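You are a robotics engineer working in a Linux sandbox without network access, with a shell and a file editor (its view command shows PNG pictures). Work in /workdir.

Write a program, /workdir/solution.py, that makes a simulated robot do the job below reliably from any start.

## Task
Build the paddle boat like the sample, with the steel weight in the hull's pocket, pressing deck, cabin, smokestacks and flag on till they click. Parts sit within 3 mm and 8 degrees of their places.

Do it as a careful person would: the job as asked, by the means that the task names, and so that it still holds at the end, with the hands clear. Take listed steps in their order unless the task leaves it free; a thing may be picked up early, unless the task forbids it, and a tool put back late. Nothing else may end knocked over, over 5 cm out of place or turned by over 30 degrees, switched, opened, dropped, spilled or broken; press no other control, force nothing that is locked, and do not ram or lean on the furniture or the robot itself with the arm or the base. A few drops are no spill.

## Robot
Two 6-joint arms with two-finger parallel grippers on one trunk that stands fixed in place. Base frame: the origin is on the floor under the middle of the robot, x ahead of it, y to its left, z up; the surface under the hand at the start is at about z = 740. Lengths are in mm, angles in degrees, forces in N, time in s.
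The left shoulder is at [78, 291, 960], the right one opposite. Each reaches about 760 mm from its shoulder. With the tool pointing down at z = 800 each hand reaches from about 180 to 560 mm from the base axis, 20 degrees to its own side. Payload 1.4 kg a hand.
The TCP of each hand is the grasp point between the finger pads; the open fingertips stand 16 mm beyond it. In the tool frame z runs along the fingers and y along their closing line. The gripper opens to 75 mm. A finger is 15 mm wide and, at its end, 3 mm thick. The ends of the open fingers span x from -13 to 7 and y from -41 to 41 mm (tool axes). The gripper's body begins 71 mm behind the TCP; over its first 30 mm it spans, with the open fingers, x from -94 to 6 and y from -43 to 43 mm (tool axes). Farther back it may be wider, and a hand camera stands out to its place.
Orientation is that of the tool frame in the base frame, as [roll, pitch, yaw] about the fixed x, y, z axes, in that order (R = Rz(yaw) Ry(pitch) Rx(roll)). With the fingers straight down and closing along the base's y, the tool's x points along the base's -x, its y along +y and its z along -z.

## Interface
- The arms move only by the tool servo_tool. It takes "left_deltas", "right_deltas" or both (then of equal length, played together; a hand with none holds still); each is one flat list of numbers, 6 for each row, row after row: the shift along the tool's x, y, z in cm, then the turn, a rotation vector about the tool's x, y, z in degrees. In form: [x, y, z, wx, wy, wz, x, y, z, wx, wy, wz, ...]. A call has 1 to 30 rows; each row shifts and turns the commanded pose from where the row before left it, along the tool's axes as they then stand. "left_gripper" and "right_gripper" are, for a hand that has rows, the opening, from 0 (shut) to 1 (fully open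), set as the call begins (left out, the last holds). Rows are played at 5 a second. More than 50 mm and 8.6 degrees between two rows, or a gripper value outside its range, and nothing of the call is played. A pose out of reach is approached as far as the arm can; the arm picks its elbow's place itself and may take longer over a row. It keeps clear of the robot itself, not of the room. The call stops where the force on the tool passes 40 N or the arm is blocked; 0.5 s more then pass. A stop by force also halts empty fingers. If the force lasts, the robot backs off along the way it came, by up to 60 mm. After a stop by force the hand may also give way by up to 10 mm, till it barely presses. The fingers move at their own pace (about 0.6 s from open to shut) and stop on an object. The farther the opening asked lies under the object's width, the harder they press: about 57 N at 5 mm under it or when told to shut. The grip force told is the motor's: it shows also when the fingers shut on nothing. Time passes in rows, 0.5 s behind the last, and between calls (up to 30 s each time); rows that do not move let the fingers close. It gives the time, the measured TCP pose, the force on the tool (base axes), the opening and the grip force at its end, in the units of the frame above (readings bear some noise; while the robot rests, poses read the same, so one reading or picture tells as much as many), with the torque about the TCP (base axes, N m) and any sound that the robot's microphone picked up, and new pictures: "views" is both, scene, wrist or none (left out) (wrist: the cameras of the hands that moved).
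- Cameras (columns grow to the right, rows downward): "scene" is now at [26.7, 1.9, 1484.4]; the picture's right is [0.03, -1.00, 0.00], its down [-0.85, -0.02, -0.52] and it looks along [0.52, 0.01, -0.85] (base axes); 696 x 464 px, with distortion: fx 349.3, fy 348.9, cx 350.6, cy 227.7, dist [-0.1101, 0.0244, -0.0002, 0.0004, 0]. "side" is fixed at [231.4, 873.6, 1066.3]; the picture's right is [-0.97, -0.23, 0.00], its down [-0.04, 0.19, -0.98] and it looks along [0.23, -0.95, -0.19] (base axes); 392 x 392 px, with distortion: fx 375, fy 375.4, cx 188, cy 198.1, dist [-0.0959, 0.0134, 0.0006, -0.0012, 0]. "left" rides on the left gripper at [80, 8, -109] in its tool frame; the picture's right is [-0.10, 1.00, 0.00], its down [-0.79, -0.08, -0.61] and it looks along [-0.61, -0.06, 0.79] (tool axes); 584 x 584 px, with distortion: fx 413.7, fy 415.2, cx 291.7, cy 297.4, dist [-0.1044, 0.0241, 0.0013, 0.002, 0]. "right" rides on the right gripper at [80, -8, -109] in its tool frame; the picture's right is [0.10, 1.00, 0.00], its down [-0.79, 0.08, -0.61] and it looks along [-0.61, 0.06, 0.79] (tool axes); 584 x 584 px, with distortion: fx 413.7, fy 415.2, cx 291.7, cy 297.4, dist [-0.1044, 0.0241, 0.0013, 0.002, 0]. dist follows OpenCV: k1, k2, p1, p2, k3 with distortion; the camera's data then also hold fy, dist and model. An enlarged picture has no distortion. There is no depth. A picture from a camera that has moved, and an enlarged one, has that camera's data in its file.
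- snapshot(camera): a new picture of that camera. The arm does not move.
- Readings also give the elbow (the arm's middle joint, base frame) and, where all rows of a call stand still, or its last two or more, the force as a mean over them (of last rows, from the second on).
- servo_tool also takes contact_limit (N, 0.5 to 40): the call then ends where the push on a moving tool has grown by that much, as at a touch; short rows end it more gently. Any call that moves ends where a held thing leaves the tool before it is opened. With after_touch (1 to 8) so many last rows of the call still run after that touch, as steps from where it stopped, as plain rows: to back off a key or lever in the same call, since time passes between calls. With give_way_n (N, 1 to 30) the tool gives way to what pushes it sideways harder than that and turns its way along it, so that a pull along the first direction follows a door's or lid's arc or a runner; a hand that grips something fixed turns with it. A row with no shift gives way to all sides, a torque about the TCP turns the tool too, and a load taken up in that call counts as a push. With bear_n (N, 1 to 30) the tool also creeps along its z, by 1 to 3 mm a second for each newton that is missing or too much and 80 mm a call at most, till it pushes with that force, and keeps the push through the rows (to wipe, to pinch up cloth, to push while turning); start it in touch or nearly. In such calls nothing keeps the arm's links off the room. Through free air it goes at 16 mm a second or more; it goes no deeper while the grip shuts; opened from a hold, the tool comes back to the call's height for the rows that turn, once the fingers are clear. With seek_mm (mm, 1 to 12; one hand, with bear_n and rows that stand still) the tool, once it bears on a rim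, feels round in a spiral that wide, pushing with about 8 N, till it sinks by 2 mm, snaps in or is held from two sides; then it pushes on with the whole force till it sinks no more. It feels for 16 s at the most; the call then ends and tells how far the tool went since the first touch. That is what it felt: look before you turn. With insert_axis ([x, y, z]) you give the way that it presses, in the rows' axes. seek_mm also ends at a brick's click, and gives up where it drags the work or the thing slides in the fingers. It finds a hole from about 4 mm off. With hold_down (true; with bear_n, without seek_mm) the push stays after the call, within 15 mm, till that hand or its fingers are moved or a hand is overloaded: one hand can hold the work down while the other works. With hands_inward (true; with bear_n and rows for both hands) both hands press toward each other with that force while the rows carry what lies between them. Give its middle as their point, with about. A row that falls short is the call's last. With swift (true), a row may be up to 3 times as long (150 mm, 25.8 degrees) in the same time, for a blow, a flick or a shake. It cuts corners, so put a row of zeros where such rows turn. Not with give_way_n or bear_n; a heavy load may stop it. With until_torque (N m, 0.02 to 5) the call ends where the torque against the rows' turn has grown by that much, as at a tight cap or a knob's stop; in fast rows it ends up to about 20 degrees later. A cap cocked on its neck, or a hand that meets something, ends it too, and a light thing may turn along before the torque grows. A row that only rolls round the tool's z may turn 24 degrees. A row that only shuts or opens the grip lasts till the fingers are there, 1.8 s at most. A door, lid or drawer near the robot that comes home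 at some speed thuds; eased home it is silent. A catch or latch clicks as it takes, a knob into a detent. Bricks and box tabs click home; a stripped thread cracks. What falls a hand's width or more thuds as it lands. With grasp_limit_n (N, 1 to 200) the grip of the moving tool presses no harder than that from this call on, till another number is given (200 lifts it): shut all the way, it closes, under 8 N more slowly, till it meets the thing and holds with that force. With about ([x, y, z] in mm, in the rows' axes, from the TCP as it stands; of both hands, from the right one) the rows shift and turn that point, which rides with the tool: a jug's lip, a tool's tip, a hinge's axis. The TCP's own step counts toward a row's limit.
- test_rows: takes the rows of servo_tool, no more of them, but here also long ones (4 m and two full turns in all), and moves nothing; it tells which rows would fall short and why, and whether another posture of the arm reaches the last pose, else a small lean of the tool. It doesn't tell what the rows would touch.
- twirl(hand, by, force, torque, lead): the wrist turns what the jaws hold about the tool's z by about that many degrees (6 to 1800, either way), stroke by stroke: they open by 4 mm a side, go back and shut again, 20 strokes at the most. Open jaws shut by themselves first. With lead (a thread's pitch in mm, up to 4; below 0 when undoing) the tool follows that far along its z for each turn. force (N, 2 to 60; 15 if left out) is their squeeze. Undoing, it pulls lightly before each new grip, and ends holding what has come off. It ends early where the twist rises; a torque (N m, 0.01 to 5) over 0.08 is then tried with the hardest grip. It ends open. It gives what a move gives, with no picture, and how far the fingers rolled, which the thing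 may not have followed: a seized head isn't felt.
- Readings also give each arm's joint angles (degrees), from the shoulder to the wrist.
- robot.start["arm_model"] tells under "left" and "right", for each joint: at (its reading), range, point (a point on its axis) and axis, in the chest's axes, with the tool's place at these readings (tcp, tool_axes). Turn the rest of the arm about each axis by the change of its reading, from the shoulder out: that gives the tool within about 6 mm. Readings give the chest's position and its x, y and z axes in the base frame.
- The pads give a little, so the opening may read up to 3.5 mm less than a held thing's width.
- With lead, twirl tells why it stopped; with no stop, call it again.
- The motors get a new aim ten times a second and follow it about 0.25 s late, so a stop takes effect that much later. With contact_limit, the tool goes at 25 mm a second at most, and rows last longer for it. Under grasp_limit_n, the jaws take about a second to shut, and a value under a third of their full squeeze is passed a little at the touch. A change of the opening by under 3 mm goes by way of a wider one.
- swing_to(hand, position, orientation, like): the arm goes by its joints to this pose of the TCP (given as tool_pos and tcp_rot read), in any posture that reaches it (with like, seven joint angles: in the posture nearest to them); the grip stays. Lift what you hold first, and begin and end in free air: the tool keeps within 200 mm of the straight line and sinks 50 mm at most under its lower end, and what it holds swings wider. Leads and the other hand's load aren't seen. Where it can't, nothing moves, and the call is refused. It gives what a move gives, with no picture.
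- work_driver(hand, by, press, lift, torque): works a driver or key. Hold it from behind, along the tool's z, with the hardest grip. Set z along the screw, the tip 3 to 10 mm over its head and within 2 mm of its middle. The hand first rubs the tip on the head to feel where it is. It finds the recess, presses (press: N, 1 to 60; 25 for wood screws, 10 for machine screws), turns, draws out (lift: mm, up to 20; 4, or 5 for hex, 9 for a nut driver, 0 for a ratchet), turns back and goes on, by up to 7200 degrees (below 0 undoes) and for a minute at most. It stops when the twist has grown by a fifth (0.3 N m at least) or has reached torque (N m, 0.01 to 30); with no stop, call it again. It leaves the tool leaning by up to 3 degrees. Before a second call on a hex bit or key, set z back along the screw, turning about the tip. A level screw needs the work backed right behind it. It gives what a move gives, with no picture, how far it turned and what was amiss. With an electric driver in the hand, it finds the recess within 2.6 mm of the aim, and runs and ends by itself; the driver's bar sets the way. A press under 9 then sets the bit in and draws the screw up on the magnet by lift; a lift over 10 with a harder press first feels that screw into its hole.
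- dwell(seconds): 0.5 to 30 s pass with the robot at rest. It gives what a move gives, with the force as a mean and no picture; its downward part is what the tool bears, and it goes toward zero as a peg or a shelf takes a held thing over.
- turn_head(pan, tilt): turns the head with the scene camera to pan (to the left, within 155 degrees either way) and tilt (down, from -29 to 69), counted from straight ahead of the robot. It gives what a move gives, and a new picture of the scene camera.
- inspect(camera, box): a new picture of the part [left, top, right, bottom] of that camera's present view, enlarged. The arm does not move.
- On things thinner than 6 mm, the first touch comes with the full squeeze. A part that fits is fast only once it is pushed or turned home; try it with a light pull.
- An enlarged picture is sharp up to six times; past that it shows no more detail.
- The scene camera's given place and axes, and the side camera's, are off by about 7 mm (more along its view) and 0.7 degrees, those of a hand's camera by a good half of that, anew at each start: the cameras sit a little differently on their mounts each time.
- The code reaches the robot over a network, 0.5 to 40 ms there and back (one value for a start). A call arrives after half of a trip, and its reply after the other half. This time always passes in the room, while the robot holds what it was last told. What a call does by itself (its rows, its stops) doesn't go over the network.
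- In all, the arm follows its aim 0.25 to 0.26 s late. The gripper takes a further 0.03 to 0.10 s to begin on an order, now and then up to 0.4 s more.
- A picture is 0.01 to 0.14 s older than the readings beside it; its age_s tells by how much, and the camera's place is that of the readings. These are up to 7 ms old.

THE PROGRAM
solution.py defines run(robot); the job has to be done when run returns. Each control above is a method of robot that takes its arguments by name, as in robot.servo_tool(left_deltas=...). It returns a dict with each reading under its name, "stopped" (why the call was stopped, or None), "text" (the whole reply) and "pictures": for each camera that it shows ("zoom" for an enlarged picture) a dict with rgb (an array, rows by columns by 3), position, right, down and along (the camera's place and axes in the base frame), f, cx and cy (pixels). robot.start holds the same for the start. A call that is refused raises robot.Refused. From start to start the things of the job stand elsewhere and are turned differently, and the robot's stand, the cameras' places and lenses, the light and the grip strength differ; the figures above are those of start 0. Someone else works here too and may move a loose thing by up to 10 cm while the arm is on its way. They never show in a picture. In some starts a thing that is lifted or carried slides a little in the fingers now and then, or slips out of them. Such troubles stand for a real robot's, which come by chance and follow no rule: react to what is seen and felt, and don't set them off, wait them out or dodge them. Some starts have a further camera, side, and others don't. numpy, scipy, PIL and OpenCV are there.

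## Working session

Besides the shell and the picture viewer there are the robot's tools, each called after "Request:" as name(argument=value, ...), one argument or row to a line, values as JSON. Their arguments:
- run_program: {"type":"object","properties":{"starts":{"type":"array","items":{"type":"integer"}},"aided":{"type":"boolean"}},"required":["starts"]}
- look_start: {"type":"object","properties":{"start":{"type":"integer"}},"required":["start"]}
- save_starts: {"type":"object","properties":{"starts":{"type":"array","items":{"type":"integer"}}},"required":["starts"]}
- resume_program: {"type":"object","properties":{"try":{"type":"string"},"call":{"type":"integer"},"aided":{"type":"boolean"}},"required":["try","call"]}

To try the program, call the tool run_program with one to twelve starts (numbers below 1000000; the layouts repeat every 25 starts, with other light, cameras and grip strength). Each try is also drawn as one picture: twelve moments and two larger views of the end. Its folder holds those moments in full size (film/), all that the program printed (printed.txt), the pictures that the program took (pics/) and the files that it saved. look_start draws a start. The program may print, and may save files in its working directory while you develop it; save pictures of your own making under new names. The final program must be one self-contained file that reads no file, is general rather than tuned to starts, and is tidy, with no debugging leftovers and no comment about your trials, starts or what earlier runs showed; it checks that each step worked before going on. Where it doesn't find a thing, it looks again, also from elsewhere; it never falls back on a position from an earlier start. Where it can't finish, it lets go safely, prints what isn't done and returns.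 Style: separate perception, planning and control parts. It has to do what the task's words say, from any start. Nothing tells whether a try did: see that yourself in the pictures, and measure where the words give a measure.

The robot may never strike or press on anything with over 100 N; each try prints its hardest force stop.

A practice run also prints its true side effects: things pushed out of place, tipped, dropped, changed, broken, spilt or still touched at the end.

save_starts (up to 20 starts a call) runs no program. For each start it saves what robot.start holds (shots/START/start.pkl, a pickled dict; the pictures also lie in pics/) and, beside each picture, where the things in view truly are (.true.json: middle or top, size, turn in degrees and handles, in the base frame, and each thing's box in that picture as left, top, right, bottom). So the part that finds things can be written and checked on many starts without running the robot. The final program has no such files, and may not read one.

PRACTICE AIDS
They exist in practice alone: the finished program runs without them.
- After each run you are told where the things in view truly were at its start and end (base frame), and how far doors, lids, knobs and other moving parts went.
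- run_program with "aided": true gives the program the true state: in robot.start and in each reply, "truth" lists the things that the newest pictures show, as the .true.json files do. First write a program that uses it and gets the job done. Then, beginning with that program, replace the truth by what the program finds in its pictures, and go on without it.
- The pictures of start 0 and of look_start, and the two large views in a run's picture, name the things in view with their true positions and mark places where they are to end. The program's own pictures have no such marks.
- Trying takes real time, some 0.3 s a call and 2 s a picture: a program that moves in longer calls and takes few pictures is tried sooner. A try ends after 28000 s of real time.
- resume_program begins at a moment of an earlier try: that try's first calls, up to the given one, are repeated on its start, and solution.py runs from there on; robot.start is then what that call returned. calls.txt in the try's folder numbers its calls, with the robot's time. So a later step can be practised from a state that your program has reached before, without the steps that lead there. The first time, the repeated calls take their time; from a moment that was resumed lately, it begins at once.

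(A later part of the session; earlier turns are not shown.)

```bash
cd /workdir; cat dev/plan.py
```

```text
from scene import *
from arm import *

STANDOFF = 45.0         # how far behind its grasp a hand stops to look
HOVER = 20.0            # how far over the start of its fit a part is brought
PRESS_FORCE = 20.0
PARKED = np.array([0.0, -20.0, 80.0, 80.0, 90.0, 0.0])
WALLS = np.array([498.0, 170.0])
NEXT_KIT = (((-800, -140, -20), (-400, 170, 70)), ((-560, 25, 0), (-408, 110, 255)))
OWN_BODY = ((STAND[::2], STAND[1::2]), ((-80, -70, 900), (75, 70, 1560)))
GRIPPER_BOXES = (((-97, -48, -150), (11, 48, -60)), ((0, -16, -160), (95, 16, -118)))
CAMERA_BALL = (np.array([89.0, 0.0, -121.0]), 26.0)
HAND_MARKS = np.array([(*CAMERA_BALL[0], CAMERA_BALL[1]), (-93, 0, -60, 0), (-25, 0, -8, 0), (0, 0, 15.8, 0)])
REGRASP_COST = 2.0


@dataclass(eq=False)
class Grip:
    pose: np.ndarray    # the tool in the part's frame
    width: float
    cost: float
    firm: bool          # fit for setting the part in its place


@lru_cache(maxsize=None)
def grips(kind):
    """Every way to hold a kind of part, with the pads' patch of contact centred on the hold."""
    x, z = np.meshgrid(np.arange(-26, 7.1, 0.5), np.arange(-8, 15.9, 0.5))
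    on_pad = (x <= np.interp(z, FINGER[:, 0], FINGER[:, 1])) & (x >= np.interp(z, FINGER[:, 0], FINGER[:, 2]))
    pad = np.c_[x[on_pad], 0 * x[on_pad], z[on_pad]]
    found = []
    for hold in kind.holds:
        place = inverse(UPRIGHT if hold.rest is None else hold.rest) @ shift(*hold.at)
        for tilt in range(-40, 80, 5):
            leaning = turn(1, -tilt) @ TOOL_DOWN
            points = apply(leaning, pad)
            rise = hold.tips - points[:, 2].min()
            patch = points[(points[:, 2] + rise > hold.band[0]) & (points[:, 2] + rise < hold.band[1])]
            pose = shift(-patch[:, 0].mean(), 0, rise) @ leaning
            found += [Grip(place @ turn(2, way) @ pose, hold.width, hold.cost, hold.firm) for way in hold.headings]
    return [grip for grip in found if gripper_gap(apply(inverse(grip.pose), kind.shape.skin), grip.width + 3.0) > 0.6]


def tilt_of(tools):
    """How far tools lean about their closing lines: positive with the camera's side down."""
    return np.degrees(np.arctan2(-tools[..., 2, 0], -tools[..., 2, 2]))


@lru_cache(maxsize=None)
def landings(kind, rest_index):
    """How a part is held, relative to a rest, when it is let go there, and how far it then leans; by grip and twin.

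    Where the hand would have to lie too flat, the part leans in its stead and falls into the rest."""
    rest, shape = kind.rests[rest_index], kind.shape
    floor = apply(rest, shape.vertices)[:, 2].min()
    poses, leans = [], []
    for grip in grips(kind):
        for twin in kind.twins:
            tool, held = rest @ twin @ grip.pose, rest @ twin
            lean = np.clip(tilt_of(tool) - np.clip(tilt_of(tool), -20.0, 35.0), -kind.lean_limit, kind.lean_limit)
            if lean:
                held = frame(rotvec(np.radians(lean) * tool[:3, 1])) @ held
                held[2, 3] = floor - (shape.vertices @ held[2, :3]).min()
            poses.append(inverse(rest) @ held)
            leans.append(abs(lean))
    return np.reshape(poses, (-1, len(kind.twins), 4, 4)), np.reshape(leans, (-1, len(kind.twins)))


def box_gap(points, low, high):
    beyond = np.maximum(np.asarray(low) - points, points - np.asarray(high))
    return np.linalg.norm(np.maximum(beyond, 0), axis=-1) + np.minimum(beyond.max(-1), 0)


def box_points(low, high):
    return np.stack(np.meshgrid(*np.linspace(low, high, 3).T), -1).reshape(-1, 3)


def gripper_gap(points, opening):
    """The least distance of points, given in the tool's frame, from the fingers, the gripper's body and its camera."""
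    x, y, z = points[:, 0], np.abs(points[:, 1]) - opening / 2, points[:, 2]
    front, back, inner, outer = (np.interp(z, FINGER[:, 0], FINGER[:, k]) for k in range(1, 5))
    beyond = np.array([np.maximum(x - front, 0.78 * (back - x)), np.maximum(inner - y, y - outer), np.maximum(z - 15.8, -62 - z)])
    least = (np.sqrt((np.maximum(beyond, 0) ** 2).sum(0)) + np.minimum(beyond.max(0), 0)).min(initial=99.0)
    behind = points[z < -35]
    gaps = [box_gap(behind, *box) for box in GRIPPER_BOXES] + [np.linalg.norm(behind - CAMERA_BALL[0], axis=1) - CAMERA_BALL[1]]
    return min(least, np.min(gaps, initial=99.0) - 2.0)


@lru_cache(maxsize=None)
def gripper_balls(opening):
    """Points on the gripper's outside, in the tool's frame, with the room that each needs."""
    z = np.r_[15.8:-20:-3.0, -20:-61:-10.0]
    front, back, inner, outer = (np.interp(z, FINGER[:, 0], FINGER[:, k]) for k in range(1, 5))
    fingers = np.vstack([np.c_[x, side * (opening / 2 + y), z]
                         for x in (front, (front + back) / 2, back) for y in (inner, outer) for side in (-1, 1)])
    body = np.vstack([box_points(*box) for box in GRIPPER_BOXES])
    return np.vstack([fingers, body, CAMERA_BALL[0]]), np.r_[np.zeros(len(fingers)), np.full(len(body), 2.0), CAMERA_BALL[1] + 2.0]


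SAMPLE_SKIN = thinned(SAMPLE_BOAT.skin, 3.0)


class Space:
    """Tells how much room an arm has among the things of a scene."""

    def __init__(self, scene, arms, without=None):
        self.base = scene.base
        cloud = np.vstack([scene.boat.skin, SAMPLE_SKIN, FITTINGS.skin])
        self.cloud = np.vstack([cloud[cloud[:, 2] > 2.5]]
                               + [apply(part.pose, part.kind.shape.skin) for part in scene.loose if part is not without])
        self.other_arm = {hand: arm_balls(other, PARKED) for hand, other in zip(HANDS, HANDS[::-1])}

    def around(self, points, radii):
        """Room from the walls, the next kit and the robot's own body."""
        own = apply(inverse(self.base), points)
        gaps = ([(WALLS - points[:, :2]).min(1)] + [box_gap(points, *box) for box in NEXT_KIT]
                + [box_gap(own, *box) for box in OWN_BODY])
        return (np.min(gaps, axis=0) - radii).min()

    def room(self, arm, q, tool, opening, part=None, carried=None):
        """The least gap of the arm at these joints; also from a further part, and that of a carried one."""
        points, radii = gripper_balls(round(opening))
        near = self.cloud[np.abs(self.cloud[:, 0] - tool[0, 3]) < 190]
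        if part is not None:
            near = np.vstack([near, apply(part.pose, part.kind.shape.skin)])
        near = apply(inverse(tool), near)
        least = gripper_gap(near[(np.abs(near[:, 1]) < 80) & (near[:, 2] < 35)], opening)
        if carried is not None:
            shape = carried.kind.shape
            least = min(least, box_gap(apply(inverse(carried.pose), near), shape.low, shape.high).min(initial=99.0))
            corners = apply(carried.pose, box_points(shape.low, shape.high))
            points, radii = np.vstack([points, corners]), np.r_[radii, np.zeros(len(corners))]
        points = apply(tool, points)
        least = min(least, (points[:, 2] - radii - ground(points, 2.0 + radii)).min(), self.around(points, radii) - 2.0)
        balls, sizes = (a[2:] for a in arm_balls(arm.hand, q))
        others, other_sizes = self.other_arm[arm.hand]
        apart = np.linalg.norm(balls[:, None] - others, axis=2) - sizes[:, None] - other_sizes
        balls = apply(self.base, balls)
        return min(least, self.around(balls, sizes), apart.min() - 30.0, (balls[:, 2] - sizes).min() - 40.0)

    def clear(self, arm, way, opening, carried, margin=12.0):
        """Whether a way through these joint angles keeps its margin, which may shrink toward its ends."""
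        steps = [way[0]]
        for a, b in zip(way, way[1:]):
            far, turned = gap(forward(arm.hand, a), forward(arm.hand, b))
            steps += list(np.linspace(a, b, 2 + int(max(far / 14.0, turned / 5.0, np.abs(b - a).max() / 4.0)))[1:])
        tools = [arm.model.footing() @ forward(arm.hand, q + arm.model.errors[:6]) for q in steps]
        along = np.r_[0, np.cumsum([sum(gap(a, b)) for a, b in zip(tools, tools[1:])])]

        def room(k):
            return self.room(arm, steps[k], tools[k], opening, carried=carried)

        needed = np.minimum(room(0) - 1.5 + 0.15 * along, room(-1) - 1.5 + 0.15 * (along[-1] - along))
        order = np.argsort(np.arange(len(steps)) * 0.618 % 1)
        return all(room(k) >= min(margin, needed[k]) for k in order)

    def route(self, arm, goal, opening, carried=None):
        """Legs of joint angles from where the arm is to a goal: as low as the things between allow."""
        start = arm.angles

        def raised(q, up, back):
            tool = arm.model.tool(q)
            inward = unit((apply(self.base, arm_root(arm.hand)) - tool[:3, 3]) * [1, 1, 0])
            return arm.model.rough_joints(shift(*(back * inward + [0, 0, up])) @ tool)

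        heights = [arm.model.tool(q)[2, 3] for q in (start, goal)]
        ways = [[start, goal]]
        for back in (0, 40, 110):
            for level in min(heights) + np.array([0, 20, 40, 65, 95, 130, 180]):
                over = [raised(q, max(0, level - z), back) for q, z in zip((start, goal), heights)]
                ways.append([start, *over, goal])
        for q in (start, goal):
            ways += [[start, raised(start, up, back), np.r_[q[0], PARKED[1:]], raised(goal, up, back), goal]
                     for up, back in ((60, 0), (100, 60))]
        for way in ways:
            way = [way[0]] + [b for a, b in zip(way, way[1:]) if not np.abs(b - a).max() < 0.7]
            if joint_margin(np.array(way[1:-1] or [PARKED])).min() > 1.0 and self.clear(arm, way, opening, carried):
                return [list(np.linspace(a, b, 9)[1:]) for a, b in zip(way, way[1:])] or [[goal]]
        raise Setback("there is no free way")


def hand_costs(arm, tools, rise, fine):
    """How awkward it is to hold each tool pose, the standoff behind it and a pose above it; infinite where it can't be.

    For fine work, a stretched arm counts for more."""
    marks = tools[..., None, :3, 3] + np.einsum("...ij,kj->...ki", tools[..., :3, :3], HAND_MARKS[:, :3])
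    room = np.minimum(marks[..., 2] - ground(marks), WALLS[1] - marks[..., 1]) - HAND_MARKS[:, 3]
    free = (room.min(-1) > 0) & (tools[..., 2, 2] < -0.5)
    costs, tools = np.full(free.shape, np.inf), tools[free]
    q = np.array([arm.model.rough_joints(M) for M in (tools, tools @ shift(z=-STANDOFF), shift(z=rise) @ tools)])
    margin, elbow = joint_margin(q).min(0), q[..., 2].min(0)
    cost = (0.6 * ramp(margin, 14.0, 2.0) + 1.2 * ramp(elbow, 65.0, 25.0) + fine * 3.0 * ramp(elbow, 52.0, 28.0) ** 2
            + (q[0, :, 5] / 170.0) ** 2 + ((q[0, :, 4] - 90.0) / 60.0) ** 2
            + (np.degrees(np.arccos(-np.maximum(tools[:, 2, 2], -1))) / 60.0) ** 2)
    costs[free] = np.where(margin > 2.0, cost, np.inf)
    return costs


@dataclass(eq=False)
class Site:
    """Where a transfer can begin or end."""
    pose: np.ndarray        # of the part at rest
    held: np.ndarray        # its poses in the hand there, by grip and variant, relative to that
    costs: np.ndarray       # of these
    seated: bool = False


@dataclass(eq=False)
class Stop:
    """One end of a transfer."""
    cost: float
    pose: np.ndarray = None     # of the part in the hand, turned so that the grip applies
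    opening: float = 0.0        # that has room there
    rest: np.ndarray = None     # the part's pose without the hand


@dataclass(eq=False)
class Transfer:
    cost: float
    arm: "Arm"
    grip: Grip
    pick: Stop
    drop: Stop
    final: bool


class Planner:
    """Chooses the hand and the grip for one part, with stops on the board between grips where one won't do."""

    def __init__(self, scene, arms, part, failed=()):
        self.scene, self.arms, self.part, self.kind = scene, arms, part, part.kind
        self.space = Space(scene, arms, without=part)
        self.grips = grips(self.kind)
        self.grip_poses = np.array([grip.pose for grip in self.grips])
        self.grip_costs = np.array([[grip.cost for grip in self.grips]] * len(arms))
        for transfer in failed:
            alike = np.einsum("gij,ij->g", self.grip_poses[:, :3, :3], transfer.grip.pose[:3, :3]) > 2.9
            self.grip_costs[arms.index(transfer.arm), alike] += 0.4
        self.stops = {}

    def lying(self, pose):
        skews = np.array(self.kind.skews)
        held = both(self.kind.twins, [turn(2, skew) for skew in skews])
        return Site(pose, held[None], np.tile(np.abs(skews) / 6.0, len(self.kind.twins))[None])

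    def landing(self, pose, rest_index):
        held, leans = landings(self.kind, rest_index)
        return Site(pose, held, leans / 20.0)

    def seat(self, pose):
        tilts = tilt_of(self.grip_poses)
        costs = np.where([grip.firm for grip in self.grips], (tilts / 32.0) ** 2 + 0.02 * np.maximum(0, -tilts), np.inf)
        return Site(pose, self.kind.twins[None], costs[:, None], seated=True)

    def rough_costs(self, site, wanted=True):
        """By arm, grip and variant, without a look at the things around; only for the arms' grips that are wanted."""
        size = (len(self.grips), site.held.shape[1])
        costs = np.full((len(self.arms), *size), np.inf)
        for arm, own, rows in zip(self.arms, costs, np.broadcast_to(wanted, costs.shape[:2])):
            tools = site.pose @ np.broadcast_to(site.held, (*size, 4, 4))[rows] @ self.grip_poses[rows, None]
            own[rows] = hand_costs(arm, tools, HOVER + self.kind.lead if site.seated else 30.0, site.seated)
        return costs + site.costs

    def stop(self, site, hand, row, costs):
        """The best variant for an arm's grip at a site, with the room around the hand taken into account."""
        if (site, hand, row) not in self.stops:
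            best = Stop(np.inf)
            for k in np.argsort(costs)[:14]:
                if costs[k] < best.cost:
                    pose = site.pose @ site.held[row % len(site.held), k]
                    rest = site.pose @ self.kind.twins[k * len(self.kind.twins) // len(costs)]
                    cost, opening = self.rate(self.arms[hand], self.grips[row], pose, rest, site.seated)
                    best = min(best, Stop(cost + costs[k], pose, opening, rest), key=lambda stop: stop.cost)
            self.stops[site, hand, row] = best
        return self.stops[site, hand, row]

    def rate(self, arm, grip, pose, rest, seated):
        """The cost of the narrowness around a grip, and the best opening to come or leave with."""
        tool, part = pose @ grip.pose, Part(self.kind, rest)
        q = arm.model.rough_joints(tool)
        best = (np.inf, 0.0)
        if seated and self.kind.clicks and not can_press(arm, q):
            return best
        shut = min(self.space.room(arm, q, M, grip.width) for M in (tool, shift(z=12.0) @ tool))
        for spare in (24.0, 16.0, 10.0, 7.0) if shut > 1.2 else ():
            opening = min(75.0, grip.width + spare)
            cost = ramp(opening - grip.width, 20.0, 6.0) * (0.55 if seated else 1.35)
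            if cost >= best[0]:
                break
            rooms = [shut]
            for back in (0.0, 8.0, 20.0, STANDOFF):
                if min(rooms) > 1.2:
                    away = tool @ shift(z=-back)
                    rooms.append(self.space.room(arm, arm.model.rough_joints(away), away, opening, part))
            if min(rooms) > 1.2:
                cost += 2.0 * ramp(min(rooms), 2.4, 1.2) + 1.5 * ramp(min(rooms[2:]), 5.0, 2.0) + ramp(rooms[-1], 14.0, 2.0)
                best = min(best, (cost, opening))
        if best[0] == np.inf:
            return best
        eye = tool @ shift(z=0.0 if seated else -STANDOFF) @ arm.model.mount[:, 3]
        return best[0] + 2.0 * self.scene.hidden(part, eye[:3]), best[1]

    def true_costs(self, site):
        """By arm and grip."""
        costs = self.rough_costs(site)
        return np.array([[self.stop(site, hand, row, own).cost for row, own in enumerate(rows)] for hand, rows in enumerate(costs)])

    def between(self, start, end, limit=np.inf):
        """The cheapest single transfer from one site to another, if one costs less than the limit."""
        picks, drops = self.rough_costs(start), self.rough_costs(end)
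        least, best = self.grip_costs + picks.min(2) + drops.min(2), None
        for hand, row in sorted(np.argwhere(least < limit).tolist(), key=lambda index: least[tuple(index)]):
            if least[hand, row] >= limit:
                break
            pick = self.stop(start, hand, row, picks[hand, row])
            if self.grip_costs[hand, row] + pick.cost + drops[hand, row].min() < limit:
                drop = self.stop(end, hand, row, drops[hand, row])
                if self.grip_costs[hand, row] + pick.cost + drop.cost < limit:
                    limit = self.grip_costs[hand, row] + pick.cost + drop.cost
                    best = Transfer(limit, self.arms[hand], self.grips[row], pick, drop, end.seated)
        return best

    def open_sites(self, rest_indices):
        """Where the part can be set down, on open stretches of the board."""
        shape, sites = self.kind.shape, []
        for x in np.arange(-240.0, 230.0, 52.0):
            for y in (-95.0, -55.0, 0.0, 45.0):
                near = self.space.cloud[np.linalg.norm(self.space.cloud[:, :2] - [x, y], axis=1) < shape.radius + 30] * [1, 1, 0]
                for index in rest_indices:
                    lying = apply(self.kind.rests[index], shape.vertices - shape.centre)
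                    low, high = lying.min(0), lying.max(0)
                    for yaw in self.kind.headings(self.kind.rests[index])[::2]:
                        place = shift(x, y, -low[2]) @ turn(2, yaw)
                        if (within(BOARD, apply(place, lying), -8.0).all()
                                and box_gap(apply(inverse(place), near), low, high).min(initial=99.0) > 22):
                            sites.append(self.landing(place @ self.kind.rests[index] @ shift(*-shape.centre), index))
        return sites

    def transfer(self, seat):
        """The next transfer of the part on its way to a seat."""
        start, end = self.lying(self.part.pose), self.seat(seat)
        best = self.between(start, end)
        limit = np.inf if best is None else best.cost - REGRASP_COST
        if limit < 1.5 or best is not None and started(self.part, seat):
            return best
        picks, onward = (self.grip_costs + self.true_costs(site) for site in (start, end))
        sites = self.open_sites([0])
        ways = np.array([sum(np.linalg.norm((site.pose - pose)[:2, 3]) for pose in (start.pose, seat)) / 1500.0 for site in sites])
        rests = ways + self.least_through(onward, [self.lying(site.pose) for site in sites])
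        options = zip(rests + self.least_through(picks, sites), ways, sites)
        for least, way, site in sorted(options, key=lambda option: option[0])[:30]:
            second = least < limit and self.between(self.lying(site.pose), end, limit - way)
            first = second and self.between(start, site, limit - way - second.cost)
            if first:
                best, limit = first, first.cost + second.cost + way - 0.3
        return best or self.fetch(start, picks, sites, rests)

    def least_through(self, costs, sites):
        """For each site, the least sum of a grip's cost elsewhere and its rough cost there."""
        return np.array([(costs + self.rough_costs(site, costs < np.inf).min(2)).min() for site in sites])

    def fetch(self, start, picks, uprights, rests):
        """A transfer that only lays the part where it can be stood up next."""
        onward = np.full(picks.shape, np.inf)
        for k in np.argsort(rests)[:60]:
            onward = np.minimum(onward, self.grip_costs + self.rough_costs(uprights[k]).min(2) + rests[k])
        sites = self.open_sites(range(1, len(self.kind.rests)))
        costs = self.least_through(picks, sites) + self.least_through(onward, [self.lying(site.pose) for site in sites])
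        for k in np.argsort(costs)[:30]:
            first = costs[k] < np.inf and self.between(start, sites[k])
            if first:
                return first
        raise Setback(f"no grip reaches the {self.kind.name}")

    def set_aside(self, transfer):
        """A stop nearby where the part in the hand can be put down again."""
        hand, row = self.arms.index(transfer.arm), self.grips.index(transfer.grip)
        wanted = np.arange(len(self.grips)) == row
        options = [(np.linalg.norm((site.pose - transfer.arm.tool)[:3, 3]) / 300.0, self.rough_costs(site, wanted)[hand, row], site)
                   for site in self.open_sites([0])]
        for _, costs, site in sorted(options, key=lambda option: option[0] + option[1].min())[:20]:
            stop = self.stop(site, hand, row, costs)
            if stop.cost < np.inf:
                return stop
        return transfer.pick


def can_press(arm, q):
    return joint_margin(q + push_offset(arm.hand, q, (0, 0, 8), np.array([0, 0, -PRESS_FORCE]))) > -4.0


def viewpoints(space, arm, target, distance, margin):
    """Joint angles from which the hand's camera has a target in clear view, with the camera's direction; best first."""
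    outward = target - apply(space.base, arm_root(arm.hand))
    bearing = np.degrees(np.arctan2(outward[1], outward[0]))
    aim = apply(arm.model.mount, distance * unit([0, -0.27, 1]))
    found = []
    for tilt in range(-10, 51, 15):
        for roll in range(-90, 91, 30):
            for further in (0, 70, 160):
                R = turn(2, bearing) @ turn(1, -tilt) @ turn(2, roll) @ TOOL_DOWN
                ray = unit(R[:3, :3] @ (aim - arm.model.mount[:3, 3]))
                tool = shift(*(target - apply(R, aim) - further * ray)) @ R
                q = arm.model.rough_joints(tool)
                if joint_margin(q) > 6 and ray[2] < -0.4 and space.room(arm, q, tool, 75.0) > margin:
                    found.append((further / 80.0 + (roll / 120.0) ** 2 + 3 * (1 + ray[2]), q, ray))
                    break
    return [(q, ray) for _, q, ray in sorted(found, key=lambda view: view[0])]


class Aim:
    """Where to try a fit next. The camera may misjudge its place, mostly along the view; each miss narrows that down."""

    def __init__(self, view, play):
        self.spots = np.stack(np.meshgrid(*[np.linspace(-3.0, 3.0, 31)] * 2), -1).reshape(-1, 2)
        along = self.spots @ unit(view[:2])
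        self.odds = (1 + along ** 2 / 1.8 + ((self.spots ** 2).sum(1) - along ** 2) / 0.6) ** -2.5
        self.play = play

    def chances(self, spot, blur):
        return ramp(np.linalg.norm(self.spots - spot, ord=4, axis=1), self.play + blur, self.play - blur)

    def best(self):
        return max(self.spots, key=lambda spot: self.odds @ self.chances(spot, 0.6))

    def missed(self, spot):
        self.odds = self.odds * (1 - 0.85 * self.chances(spot, 0.3))
```

```bash
cd /workdir; cat dev/arm.py dev/devlog.py dev/fit.py
```

```text
from kin import *
from devlog import *  # dev


STRETCHED = 30.0    # the elbow angle under which the arm gets hard to steer


class Setback(Exception):
    """A step did not go as planned."""


class Rig:
    """The robot's controls, its newest readings and the clicks heard so far."""

    def __init__(self, robot):
        self.robot, self.clicks = robot, 0
        self.arms = {hand: Arm(self, hand, robot.start) for hand in HANDS}

    def call(self, control, **arguments):
        try:
            reply = getattr(self.robot, control)(**arguments)
        except self.robot.Refused as refusal:
            raise Setback(f"{control} was refused: {refusal}")
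        log_reply(control, reply)  # dev
        if "left_tool_pos" in reply:
            for arm in self.arms.values():
                arm.read(reply)
        self.clicks += any(sound in reply["text"].lower() for sound in ("snap", "click"))
        return reply


def read_pose(reading, hand):
    roll, pitch, yaw = reading[hand + "_tcp_rot"]
    return shift(*reading[hand + "_tool_pos"]) @ turn(2, yaw) @ turn(1, pitch) @ turn(0, roll)


class Arm:
    """Moves one soft arm by its joints. Poses are true ones in the hull's frame, once the arm has its model."""

    def __init__(self, rig, hand, reading):
        self.rig, self.hand = rig, hand
        self.model, self.bias = None, np.eye(4)
        self.q, self.slack = None, np.zeros(6)
        self.read(reading)
        self.command, self.adrift = self.q.copy(), True
        self.bands = {1: DEAD_BAND.copy(), -1: DEAD_BAND.copy()}
        self.held, self.width = None, 0.0

    def read(self, reading):
        q = np.delete(reading[self.hand + "_joint angles"], 2)
        told, tool = read_pose(reading, self.hand), forward(self.hand, q)
        weights = np.array([0.16] * 3 + [0.85] * 3)    # the joints' noise over the pose's
        J = jacobian(self.hand, q, (0, 0, 0)) * weights[:, None]
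        q = q + np.linalg.solve(J.T @ J + np.eye(6), J.T @ (offset(tool, told) * weights))
        if self.q is not None:
            self.slack = np.clip(self.slack + q - self.q, -BACKLASH, BACKLASH)
        self.q, self.opening = q, reading[self.hand + "_opening"]
        self.force = np.array(reading[self.hand + "_contact_force"])

    @property
    def angles(self):
        """The joints beyond their backlash."""
        return self.q - self.slack

    @property
    def holding(self):
        return self.held is not None and self.opening > self.width - 4.5

    @property
    def tool(self):
        return self.bias @ self.model.tool(self.angles)

    @property
    def eye(self):
        return (self.tool @ self.model.mount)[:3, 3]

    def joints(self, tool):
        """Joint angles for a tool pose. Rather than stretch the arm out, the tool leans outward a little."""
        tool = inverse(self.bias) @ tool
        across = unit(np.cross(tool[:3, 3] - self.model.footing()[:3] @ np.r_[arm_root(self.hand), 1], [0, 0, 1]))
        for lean in np.arange(0.0, 12.0, 0.5):
            q = self.model.joints(frame(rotvec(np.radians(lean) * across) @ tool[:3, :3], tool[:3, 3]))
            if q[2] > STRETCHED and joint_margin(q) > -3.0:
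                return q
        raise Setback("a pose is out of reach")

    def send(self, commands, opening=None, rest=1):
        """Plays joint commands as rows, and then rows that stand still."""
        rows, reached = [], []
        last = self.command
        for q in list(commands) + list(commands[-1:]) * rest:
            q = np.clip(q, JOINT_LOW - [0, 0, 6, 0, 0, 0], JOINT_HIGH)
            far, turned = gap(forward(self.hand, last), forward(self.hand, q))
            steps = np.linspace(last, q, 2 + int(max(far / 42.0, turned / 7.8)))
            for a, b in zip(steps, steps[1:]):
                rows.append(untwist(inverse(forward(self.hand, a)) @ forward(self.hand, b)) * [0.1, 0.1, 0.1, 1, 1, 1])
                reached.append(b)
            last = q
        for k in range(0, len(rows), 30):
            arguments = {self.hand + "_deltas": np.ravel(rows[k:k + 30]).tolist()}
            if opening is not None:
                arguments[self.hand + "_gripper"] = float(np.clip(opening / 75.0, 0, 1))
            reply = self.rig.call("servo_tool", **arguments)
            self.command = reached[k:k + 30][-1]
            if reply["stopped"] or "out of reach" in reply["text"]:
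                self.command, self.adrift = self.q.copy(), True
                if "left the tool" in reply["text"]:
                    self.width = np.inf
                raise Setback(reply["stopped"] or "a row was out of reach")

    def anchor(self):
        """In free air: makes the robot's commanded pose, which rows only ever shift, the one that is kept here."""
        M = forward(self.hand, self.command)
        angles = np.degrees([np.arctan2(M[2, 1], M[2, 2]), -np.arcsin(M[2, 0]), np.arctan2(M[1, 0], M[0, 0])])
        self.rig.call("swing_to", hand=self.hand, position=M[:3, 3].tolist(), orientation=angles.tolist(),
                      like=np.insert(self.command, 2, 0.0).tolist())
        self.adrift = False

    def lead(self, directions):
        """What friction takes from the command of joints that turn these ways."""
        return np.where(directions > 0, self.bands[1], self.bands[-1]) * directions

    def follow(self, legs, pace=35.0, opening=None, rest=1):
        """Goes along legs, each a list of joint angles, easing in and out of each; pace is in mm a row."""
        commands, last, directions = [], self.angles, np.zeros(6)
        for leg in legs:
            way = np.array([last] + list(leg))
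            tools = [forward(self.hand, q) for q in way]
            lengths = [max(*np.array(gap(a, b)) / [pace, min(6.5, pace / 3.0)], 1e-6) for a, b in zip(tools, tools[1:])]
            along = np.r_[0, np.cumsum(np.maximum(lengths, np.abs(np.diff(way, axis=0)).max(1) / 7.0))]
            count = int(np.ceil(along[-1] + 1.2 * min(along[-1], 1.0)))
            speeds = np.minimum(1.0, 0.35 * np.minimum(np.arange(count) + 1, count - np.arange(count)))
            for s in np.cumsum(speeds) / speeds.sum() * along[-1]:
                q = np.array([np.interp(s, along, column) for column in way.T])
                moving = (np.abs(q - last) > 0.04) | ((directions == 0) & (np.abs(way[-1] - way[0]) > 0.08))
                directions = np.where(moving, np.sign(q - last), directions)
                commands.append(q + BACKLASH * directions + self.lead(directions))
                last = q
        start = self.q
        self.send(commands, opening, rest)
        self.note_friction(np.where(np.abs(self.q - start) > 0.3, directions, 0))

    def note_friction(self, directions):
        lag = (self.command - self.q) * directions
        for way, band in self.bands.items():
            usual = (directions == way) & (np.abs(lag - band) < 0.5)
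            band[usual] += 0.25 * (lag - band)[usual]

    def straight(self, start, goal):
        """Joint angles along the straight line between two tool poses."""
        count = 1 + int(max(np.array(gap(start, goal)) / [10.0, 4.0]))
        return [self.joints(blend(start, goal, t)) for t in np.linspace(0, 1, count + 1)[1:]]

    def line(self, goal, pace=10.0, tolerance=None):
        """Goes straight to a tool pose; with a tolerance, it then works off what friction left."""
        self.follow([self.straight(self.tool, goal)], pace)
        if tolerance is not None:
            self.settle(lambda: (self.miss(goal), self.jacobian((0, 0, 0))), (1, 1, 0.7, 0.4, 0.4, 0.4), tolerance, 6)

    def miss(self, goal, point=(0, 0, 0)):
        """What is left to a goal: the shift of a point in the tool's frame, and the turn; in the hull's axes."""
        return offset(self.tool, goal, point)

    def jacobian(self, point):
        return np.kron(np.eye(2), self.model.footing()[:3, :3]) @ jacobian(self.hand, self.q, point)

    def aim(self, goal, point, hover):
        """What would be left to a goal once the shoulder alone had brought a point to its height, and its Jacobian.

        In place of the height it tells how far the point is from hovering that much over the goal."""
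        J, miss = self.jacobian(point), self.miss(goal, point)
        sinking = np.outer(J[:, 1], np.eye(6)[2]) / J[2, 1]
        sinking[2, 2] = 0.0
        return miss - sinking @ miss + hover * np.eye(6)[2], J - sinking @ J

    def settle(self, left, weights, tolerance, tries=10):
        """Nudges the joints through their friction till what is left, a miss and its Jacobian, is small."""
        weights, driven = np.asarray(weights, float), np.ones(6, bool)
        for attempt in range(tries + 1):
            miss, J = left()
            log("    nudge", miss, self.command - self.q)  # dev
            if attempt == tries or np.linalg.norm(miss * weights) < tolerance:
                log("  settle", attempt, miss)  # dev
                return
            step = best_nudge(J * weights[:, None], miss * weights)
            directions = np.sign(step)
            step += np.abs(directions) * (BACKLASH * directions - self.slack)
            band = np.abs(self.lead(directions))
            lag = directions * np.clip((self.command - self.q) * directions, 0.75 * band, 2.0 * band)
            idle, driven = np.where(driven, self.eased(), self.command), directions != 0
            before = self.q  # dev
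            self.send([np.where(driven, self.q + lag + step, idle)])
            log("    nudged", np.round(step * 100), np.round((self.q - before) * 100))  # dev

    def eased(self):
        """Commands that leave the joints where they are, well inside their friction."""
        return self.q + 0.3 * (self.command - self.q)

    def sink(self, depth, point):
        """Lowers a point by the shoulder alone, which keeps a truer line than all joints together."""
        start, target = self.eased(), self.eased()
        start[1] = max(self.command[1], self.q[1] + 0.7 * self.bands[1][1])
        target[1] = max(self.command[1], self.q[1] + self.bands[1][1]) - depth / self.jacobian(point)[2, 1]
        self.send(list(np.linspace(start, target, 2 + int(depth / 2.5))))

    def feel_down(self):
        """Lowers the tool till something stops it."""
        for _ in range(25):
            height = self.tool[2, 3]
            self.follow([self.straight(self.tool, shift(z=-8.0) @ self.tool)], 4.0)
            if self.tool[2, 3] > height - 4.0:
                return

    def beyond(self, force, point):
        """What the commands need on top for a point of the tool to push with a force, in the hull's axes."""
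        return push_offset(self.hand, self.q, point, self.model.footing()[:3, :3].T @ np.asarray(force, float))

    def shove(self, forces, point):
        """Adds one force after the other to what a point that rests on something pushes with."""
        stops = [self.command] + [self.command + self.beyond(force, point) for force in forces]
        self.send([a + min(t, 1.0) * (b - a) for a, b in zip(stops, stops[1:]) for t in (0.35, 0.7, 1.05, 1.4)])

    def rub(self, force, point):
        """Pushes a point that rests on something sideways, with a force that goes round twice."""
        phases = np.linspace(0, 1, 17)[1:]
        sizes = force * np.minimum(0.5 + 0.6 * phases, 6.0 * (1 - phases))
        sides = np.c_[sizes * np.cos(4 * np.pi * phases), sizes * np.sin(4 * np.pi * phases), 0 * phases]
        self.send([self.command + self.beyond(side, point) for side in sides])

    def push(self, force, point, goal, pace=2.5):
        """Makes a point of the tool push with a force once it is at a goal nearby; pace is in degrees a row."""
        target = self.joints(goal) + self.slack + self.beyond(force, point)
        self.send(list(np.linspace(self.command, target, 2 + int(np.abs(target - self.command).max() / pace))[1:]))

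    def grip(self, opening):
        self.send([self.command], opening, rest=0)


JOINT_SETS = [[j for j in range(6) if mask >> j & 1] for mask in range(1, 64)]


def best_nudge(J, miss):
    """The small step of a few joints that is expected to leave the least, given that each joint moves jerkily."""
    jerk = (np.array([0.09, 0.12, 0.28, 0.08, 0.1, 0.1]) * np.linalg.norm(J, axis=0)) ** 2
    best = (np.inf, None)
    for joints in JOINT_SETS:
        step = np.zeros(6)
        step[joints] = np.linalg.solve(J[:, joints].T @ J[:, joints] + 0.05 * np.eye(len(joints)), J[:, joints].T @ miss)
        left = ((miss - J @ step) ** 2).sum() + jerk[joints].sum() + 0.02 * ((J * step) ** 2).sum()
        if left < best[0]:
            best = (left, step)
    return best[1]
import numpy as np, cv2, pickle, time, os, re
np.set_printoptions(precision=1,suppress=True,linewidth=220)
DEV=dict(t=0.0,calls=0,truth=None,n=0,f=None,extra='')
def log(*a):
    s='%3d %5.0f '%(DEV['calls'],DEV['t'])+' '.join('%.2f'%x if isinstance(x,float) else str(x) for x in a)
    if os.path.basename(os.getcwd())=='workdir': print(s); return
    with open('log.txt','a') as f: f.write(s+'\n')
def log_reply(control,r):
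    DEV['calls']+=1; DEV['t']=r.get('time_s',DEV['t'])
    if r.get('truth'): DEV['truth']=r['truth']
    extra=[l for l in r['text'].split('\n') if l and not any(l.startswith(p) for p in('left_','right_','time_s','chest','head pan','left joints','right joints','stops so far'))]
    if extra and control not in('inspect',): log('>>',' / '.join(extra)[:400])
def log_picture(tag,picture,matches,rot=True):
    from geom import apply
    DEV['n']+=1
    if os.path.basename(os.getcwd())=='workdir': return
    im=np.ascontiguousarray(picture.rgb[...,::-1]).copy()
    for m in matches:
        u=picture.project(apply(m.body.place,m.points)); w=m.residuals(1.5)[1] if hasattr(m,'ratings') else np.ones(len(u))
        for p,ww in zip(u,w): cv2.circle(im,tuple(int(v) for v in np.round(p*16)),14,(0,200,0) if ww>.1 else (255,0,255),-1,cv2.LINE_AA,4)
    cv2.imwrite('o%03d_%s.jpg'%(DEV['calls'],tag.replace(' ','_')),im[::-1,::-1] if rot else im)
def dump(tag,obj):
    if os.path.basename(os.getcwd())!='workdir': pickle.dump(obj,open('d%03d_%s.pkl'%(DEV['calls'],tag.replace(' ','_')),'wb'))
import io
def _kinds():
    import models
    return {id(v):k for k,v in vars(models).items() if isinstance(v,(models.Kind,models.Shape))}
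class _P(pickle.Pickler):
    def persistent_id(s,o):
        if type(o).__name__=='Rig': return 'RIG'
        if type(o).__name__ in('Kind','Shape'):
            if not hasattr(s,'k'): s.k=_kinds()
            return s.k.get(id(o))
class _U(pickle.Unpickler):
    rig=None
    def persistent_load(s,p):
        import models
        return s.rig if p=='RIG' else getattr(models,p)
def save_state(path,obj):
    with open(path,'wb') as f: _P(f).dump(obj)
def load_state(path,rig=None):
    with open(path,'rb') as f:
        u=_U(f);u.rig=rig;return u.load()
def _light(scene):
    import copy
    s=copy.copy(scene);s.boat=None;return s
def dump_view(data,arm,eyes,camera):
    if os.path.basename(os.getcwd())!='workdir' and DEV.get('views',True):
        save_state('v%03d.pkl'%DEV['calls'],dict(data=data,arm=arm,scene=_light(eyes.scene),white=eyes.white,camera=camera))
def checkpoint(b):
    if os.path.basename(os.getcwd())!='workdir':
        e=dict(vars(b.eyes));e['scene']=_light(e['scene'])
        save_state('c%03d.pkl'%DEV['calls'],dict(arms=b.rig.arms,clicks=b.rig.clicks,eyes=e,b={k:v for k,v in vars(b).items() if k not in('rig','eyes')},calls=DEV['calls']))
        log('checkpoint cpu %.0f'%time.process_time())
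def resume(b,path):
    d=load_state(path,b.rig);b.rig.arms=d['arms'];b.rig.clicks=d['clicks'];vars(b.eyes).update(d['eyes']);vars(b).update(d['b']);DEV['calls']=d['calls']
    b.eyes.scene.set_built(b.eyes.scene.built)
def log_survey(picture,scene):
    from fit import Edges
    for p in scene.loose: log('  found',p.kind.name,p.score,p.middle,'lean %.0f'%p.kind.lean(p.pose),'up %.1f'%p.pose[2,2])
    B=scene.bodies();log_picture('survey',picture,[Edges(picture,b,B) for b in B if len(b.shape.points)],rot=False)
import numpy as np
import cv2
from geom import *
from shapes import *


class Pose:
    """A frame to be estimated, with its prior: a standard deviation for each of its own six axes, or a covariance."""

    def __init__(self, M, spread=None):
        self.M, self.prior = M.copy(), M.copy()
        spread = np.asarray(spread, float) if spread is not None else None
        self.information = None if spread is None else np.diag(spread ** -2.0) if spread.ndim == 1 else np.linalg.inv(spread)
        self.covariance = None


def compose(chain):
    M = np.eye(4)
    for link in chain:
        M = M @ (link.M if isinstance(link, Pose) else link)
    return M


def reported_pose(data):
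    u, _, vt = np.linalg.svd(np.array([data["right"], data["down"], data["along"]]).T)
    return frame(u @ vt, data["position"])


class Picture:
    """An image with its pinhole model and the chain of frames that places its camera."""

    def __init__(self, data, chain=None, white=(1.0, 1.0, 1.0)):
        self.f, self.centre = float(data["f"]), np.array([data["cx"], data["cy"]], float) - PIXEL_ORIGIN
        rgb = np.ascontiguousarray(data["rgb"])
        if "dist" in data:
            seen = np.array([[self.f, 0, self.centre[0]], [0, data["fy"], self.centre[1]], [0, 0, 1]])
            ideal = np.array([[self.f, 0, self.centre[0]], [0, self.f, self.centre[1]], [0, 0, 1]])
            rgb = cv2.undistort(rgb, seen, np.asarray(data["dist"], float), None, ideal)
        self.rgb = rgb
        self.size = np.array(rgb.shape[1::-1])
        self.image = cv2.GaussianBlur(rgb.astype(np.float32) / np.float32(white), (0, 0), 0.7)
        self.reported = reported_pose(data)
        self.chain = chain if chain is not None else [self.reported]

    @property
    def camera(self):
        return compose(self.chain)

    def pixels(self, local):
        return local[..., :2] / np.maximum(local[..., 2:], 1.0) * self.f + self.centre

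    def project(self, points):
        return self.pixels(apply(inverse(self.camera), points))

    def rays(self, pixels):
        flat = (np.asarray(pixels, float) - self.centre) / self.f
        return unit(np.concatenate([flat, np.ones_like(flat[..., :1])], -1))

    def inside(self, pixels, margin=0.0):
        return ((pixels >= margin) & (pixels <= self.size - 1 - margin)).all(-1)

    def sample(self, pixels):
        pixels = pixels.astype(np.float32)
        return cv2.remap(self.image, pixels[..., 0], pixels[..., 1], cv2.INTER_LINEAR, borderMode=cv2.BORDER_REPLICATE)


PIXEL_ORIGIN = 0.5


def ramp(x, low, high):
    return np.clip((x - low) / (high - low), 0.0, 1.0)


def likeness(rgb, colour, shade=0.0):
    """How well white-balanced pixels match a colour, from 0 to 1; shade is how much duller orange may look."""
    r, g, b = rgb[..., 0] + 4, rgb[..., 1] + 4, rgb[..., 2] + 4
    if colour in (BLUE, NAVY):
        return ramp((b - r) / (b + r), 0.08, 0.22)
    if colour == YELLOW:
        return ramp((g - b) / (g + b), 0.12, 0.3) * ramp(g / r, 0.68, 0.76) * ramp(r / g, 0.85, 0.95)
    if colour == RED:
        return ramp((r - g) / (r + g), 0.2, 0.36) * ramp((g - b) / (r - b + 1e-3), 0.3, 0.2)
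    if colour == ORANGE:
        return ramp((r - b) / (r + b) + shade, 0.38, 0.52) * ramp((g - b) / (r - b + 1e-3), 0.15, 0.25) * ramp(g / r, 0.8, 0.72)
    if colour == GREEN:
        return ramp((g - r) / (g + r), 0.07, 0.2) * ramp(g / b, 1.0, 1.15)
    top, low = np.maximum(np.maximum(r, g), b), np.minimum(np.minimum(r, g), b)
    if colour in (BLACK, GREY):
        return ramp(top, 135.0, 85.0) * ramp(top - low, 45.0, 25.0)
    return ramp((top - low) / (top + low), 0.3 if colour == STEEL else 0.24, 0.14)


class Body:
    """A shape at the end of a chain of frames. One that is not matched only hides others."""

    def __init__(self, shape, chain, matched=True):
        self.shape, self.chain, self.matched = shape, chain, matched

    @property
    def place(self):
        return compose(self.chain)


def cast(picture, bodies, pixels):
    """Depth, colour and index of the nearest body behind each pixel."""
    rays, camera = picture.rays(pixels), picture.camera
    depth, colour, owner = np.full(len(rays), np.inf), np.full(len(rays), -1), np.full(len(rays), -1)
    for k, body in enumerate(bodies):
        M = inverse(body.place) @ camera
        d, c = body.shape.cast(M[:3, 3], rays @ M[:3, :3].T)
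        nearer = d < depth
        depth[nearer], colour[nearer], owner[nearer] = d[nearer], c[nearer], k
    return depth, colour, owner


class Edges:
    """The edge points of a body that a picture should show, and the steps of colour found across them."""

    def __init__(self, picture, body, bodies, limit=400):
        self.picture, self.body = picture, body
        shape, M = body.shape, inverse(picture.camera) @ body.place
        eye = inverse(M)[:3, 3]
        view = unit(eye - shape.points)
        facing_a, facing_b = (shape.normal_a * view).sum(1), (shape.normal_b * view).sum(1)
        outline = facing_a * facing_b < 0
        local = apply(M, shape.points)
        pixels = picture.pixels(local)
        along = picture.pixels(local + 0.5 * shape.tangents @ M[:3, :3].T) - pixels
        span = 2 * np.linalg.norm(along, axis=1)
        keep = outline | (shape.sharp & (np.minimum(facing_a, facing_b) > 0.08))
        keep &= (local[:, 2] > 10) & (span * local[:, 2] / picture.f > 0.25)
        wanted = keep.sum()
        keep &= picture.inside(pixels, 4)
        index = np.flatnonzero(keep)
        thinning = max(1.0, len(index) / (1.6 * limit))
        index = index[(np.arange(int(len(index) / thinning)) * thinning).astype(int)]
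        normals = unit(np.c_[along[index, 1], -along[index, 0]])
        sides = np.concatenate([pixels[index] + k * 1.5 * normals for k in (-1, 1)])
        depth, colour, owner = (a.reshape(2, -1) for a in cast(picture, bodies, sides))
        distance = np.linalg.norm(local[index], axis=1)
        slack = 1.0 + 4.0 * distance / picture.f
        own = owner == bodies.index(body)
        covered = ((depth < distance - slack) & ~own).any(0)
        self.exposed = (1.0 - covered.mean()) * keep.sum() / max(wanted, 1) if len(index) else 0.0
        hidden = (depth < distance - slack).all(0) | covered | ~own.any(0)
        lifted = shape.points[index] + 0.4 * unit(shape.normal_a[index] + shape.normal_b[index])
        hidden |= shape.cast(eye, unit(lifted - eye))[0] < np.linalg.norm(lifted - eye, axis=1) - 0.3
        shown = ~hidden
        self.index, self.normals, self.sides = index[shown], normals[shown], colour[:, shown]
        self.outline = outline[self.index] | (self.sides[0] != self.sides[1])
        up = np.maximum(shape.normal_a[self.index] @ body.place[2, :3], shape.normal_b[self.index] @ body.place[2, :3])
        mirror = shape.colours[self.index] == STEEL
        self.outline[mirror] = up[mirror] > 0.7
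        self.trust = np.where(self.outline, 1.0, np.where(mirror, 0.25, 0.5))
        self.points, self.origins = shape.points[self.index], pixels[self.index]
        self.lengths = (span * shape.lengths)[self.index] * thinning

    def search(self, reach):
        """Rates every pixel within reach across each edge point as the place of that edge."""
        stride = max(1.0, reach / 14.0)
        half = int(np.ceil(reach / stride)) + 3
        steps = np.arange(-half, half + 1) * stride
        line = self.origins[:, None] + steps[None, :, None] * self.normals[:, None]
        aside = np.clip(self.lengths / 3, 1.0, 3.0)[:, None, None] * (self.normals[:, ::-1] * [1, -1])[:, None]
        rgb = sum(self.picture.sample(line + k * aside) for k in (-1, 0, 1)) / 3
        change = rgb[:, 2:] - rgb[:, :-2]
        bright = change.mean(2)
        step = np.sqrt(bright ** 2 + 0.5 * ((change - bright[..., None]) ** 2).mean(2))
        belief = np.ones_like(step)
        for side, sign in ((0, 1.0), (1, -1.0)):
            differs = self.sides[side] != self.sides[1 - side]
            for colour in np.unique(self.sides[side]):
                rows = self.sides[side] == colour
                if colour in (-1, WOOD):
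                    continue
                padded = np.pad(rgb[rows], ((0, 0), (2, 2), (0, 0)), mode="edge")
                near, far = (padded[:, :-6], padded[:, 6:])[::int(sign)]
                near, far = likeness(near, colour, 0.2), likeness(far, colour)
                fits = 0.5 + 0.5 * near if colour == STEEL else 0.1 + 0.9 * near
                if colour < WHITE or colour == GREY:
                    fits = fits * np.where(differs[rows, None], 1.0 - 0.85 * far, 1.0)
                elif colour == WHITE:
                    fits = fits * np.where((self.sides[1 - side][rows, None] < 0) & (sign * bright[rows] > 0), 0.5, 1.0)
                belief[rows] *= fits
        left, middle, right = step[:, :-2], step[:, 1:-1], step[:, 2:]
        peak = (middle >= left) & (middle > right) & self.picture.inside(line[:, 2:-2], 1)
        fine = np.clip(0.5 * (left - right) / np.minimum(left - 2 * middle + right, -1e-6), -0.5, 0.5)
        self.offsets = steps[2:-2] + fine * stride
        strength = middle ** 2 / (middle ** 2 + 8.0 ** 2) * (0.4 + 0.6 * middle / (step.max(1, keepdims=True) + 1e-6))
        self.ratings = np.where(peak, strength * belief[:, 1:-1], 0.0)

    def residuals(self, sigma):
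        """For each point: how far the best step lies across it, and its weight."""
        now = self.picture.project(apply(self.body.place, self.points))
        miss = self.offsets - ((now - self.origins) * self.normals).sum(1)[:, None]
        weight = self.ratings / (1 + (miss / sigma) ** 2) ** 2
        best = np.arange(len(miss)), weight.argmax(1)
        return miss[best], weight[best] * self.trust

    def jacobians(self):
        """How each point moves across its edge with each free frame of the two chains."""
        camera = self.picture.camera
        world = apply(self.body.place, self.points)
        local = apply(inverse(camera), world)
        pull = np.c_[self.normals, -(self.normals * local[:, :2]).sum(1) / local[:, 2]] * (self.picture.f / local[:, 2:])
        pull = pull @ camera[:3, :3].T
        for chain, sign in ((self.body.chain, 1.0), (self.picture.chain, -1.0)):
            for k, link in enumerate(chain):
                if isinstance(link, Pose) and link.information is not None:
                    M = compose(chain[:k + 1])
                    yield link, sign * np.c_[pull @ M[:3, :3], np.radians(np.cross(world - M[:3, 3], pull)) @ M[:3, :3]]

    def support(self, sigma=1.5):
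        """The share of the outline, by length, that the picture bears out."""
        if not self.outline.any():
            return 0.0
        return float(np.average(ramp(self.residuals(sigma)[1], 0.05, 0.4)[self.outline], weights=self.lengths[self.outline]))


EDGE_NOISE = 1.5


def align(pictures, bodies, reaches=(12.0, 4.0), limit=400):
    """Moves the free frames till the bodies' edges lie on those in the pictures; returns the matches."""
    free = []
    for chain in [p.chain for p in pictures] + [b.chain for b in bodies]:
        free += [link for link in chain if isinstance(link, Pose) and link.information is not None and link not in free]
    matches, normal = [], None
    for reach in reaches:
        matches = [Edges(picture, body, bodies, limit) for picture in pictures for body in bodies if body.matched]
        matches = [m for m in matches if len(m.index) > 3]
        for match in matches:
            match.search(reach)
        for sigma in np.geomspace(reach * 0.8, max(1.0, reach * 0.2), 7):
            normal, pull = np.zeros((6 * len(free),) * 2), np.zeros(6 * len(free))
            for k, link in enumerate(free):
                own = slice(6 * k, 6 * k + 6)
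                normal[own, own] = link.information
                pull[own] = link.information @ untwist(inverse(link.M) @ link.prior)
            for match in matches:
                miss, weight = match.residuals(sigma)
                weight = weight * np.minimum(match.lengths / 6.0, 1.0) / max(EDGE_NOISE, 0.6 * sigma) ** 2
                J = np.zeros((len(miss), len(pull)))
                for link, block in match.jacobians():
                    J[:, 6 * free.index(link):6 * free.index(link) + 6] += block
                normal += J.T @ (J * weight[:, None])
                pull += J.T @ (weight * miss)
            for link, step in zip(free, np.linalg.solve(normal, pull).reshape(-1, 6)):
                link.M = link.M @ twist(step)
    covariance = np.linalg.inv(normal)
    for k, link in enumerate(free):
        link.covariance = covariance[6 * k:6 * k + 6, 6 * k:6 * k + 6]
    return matches
```

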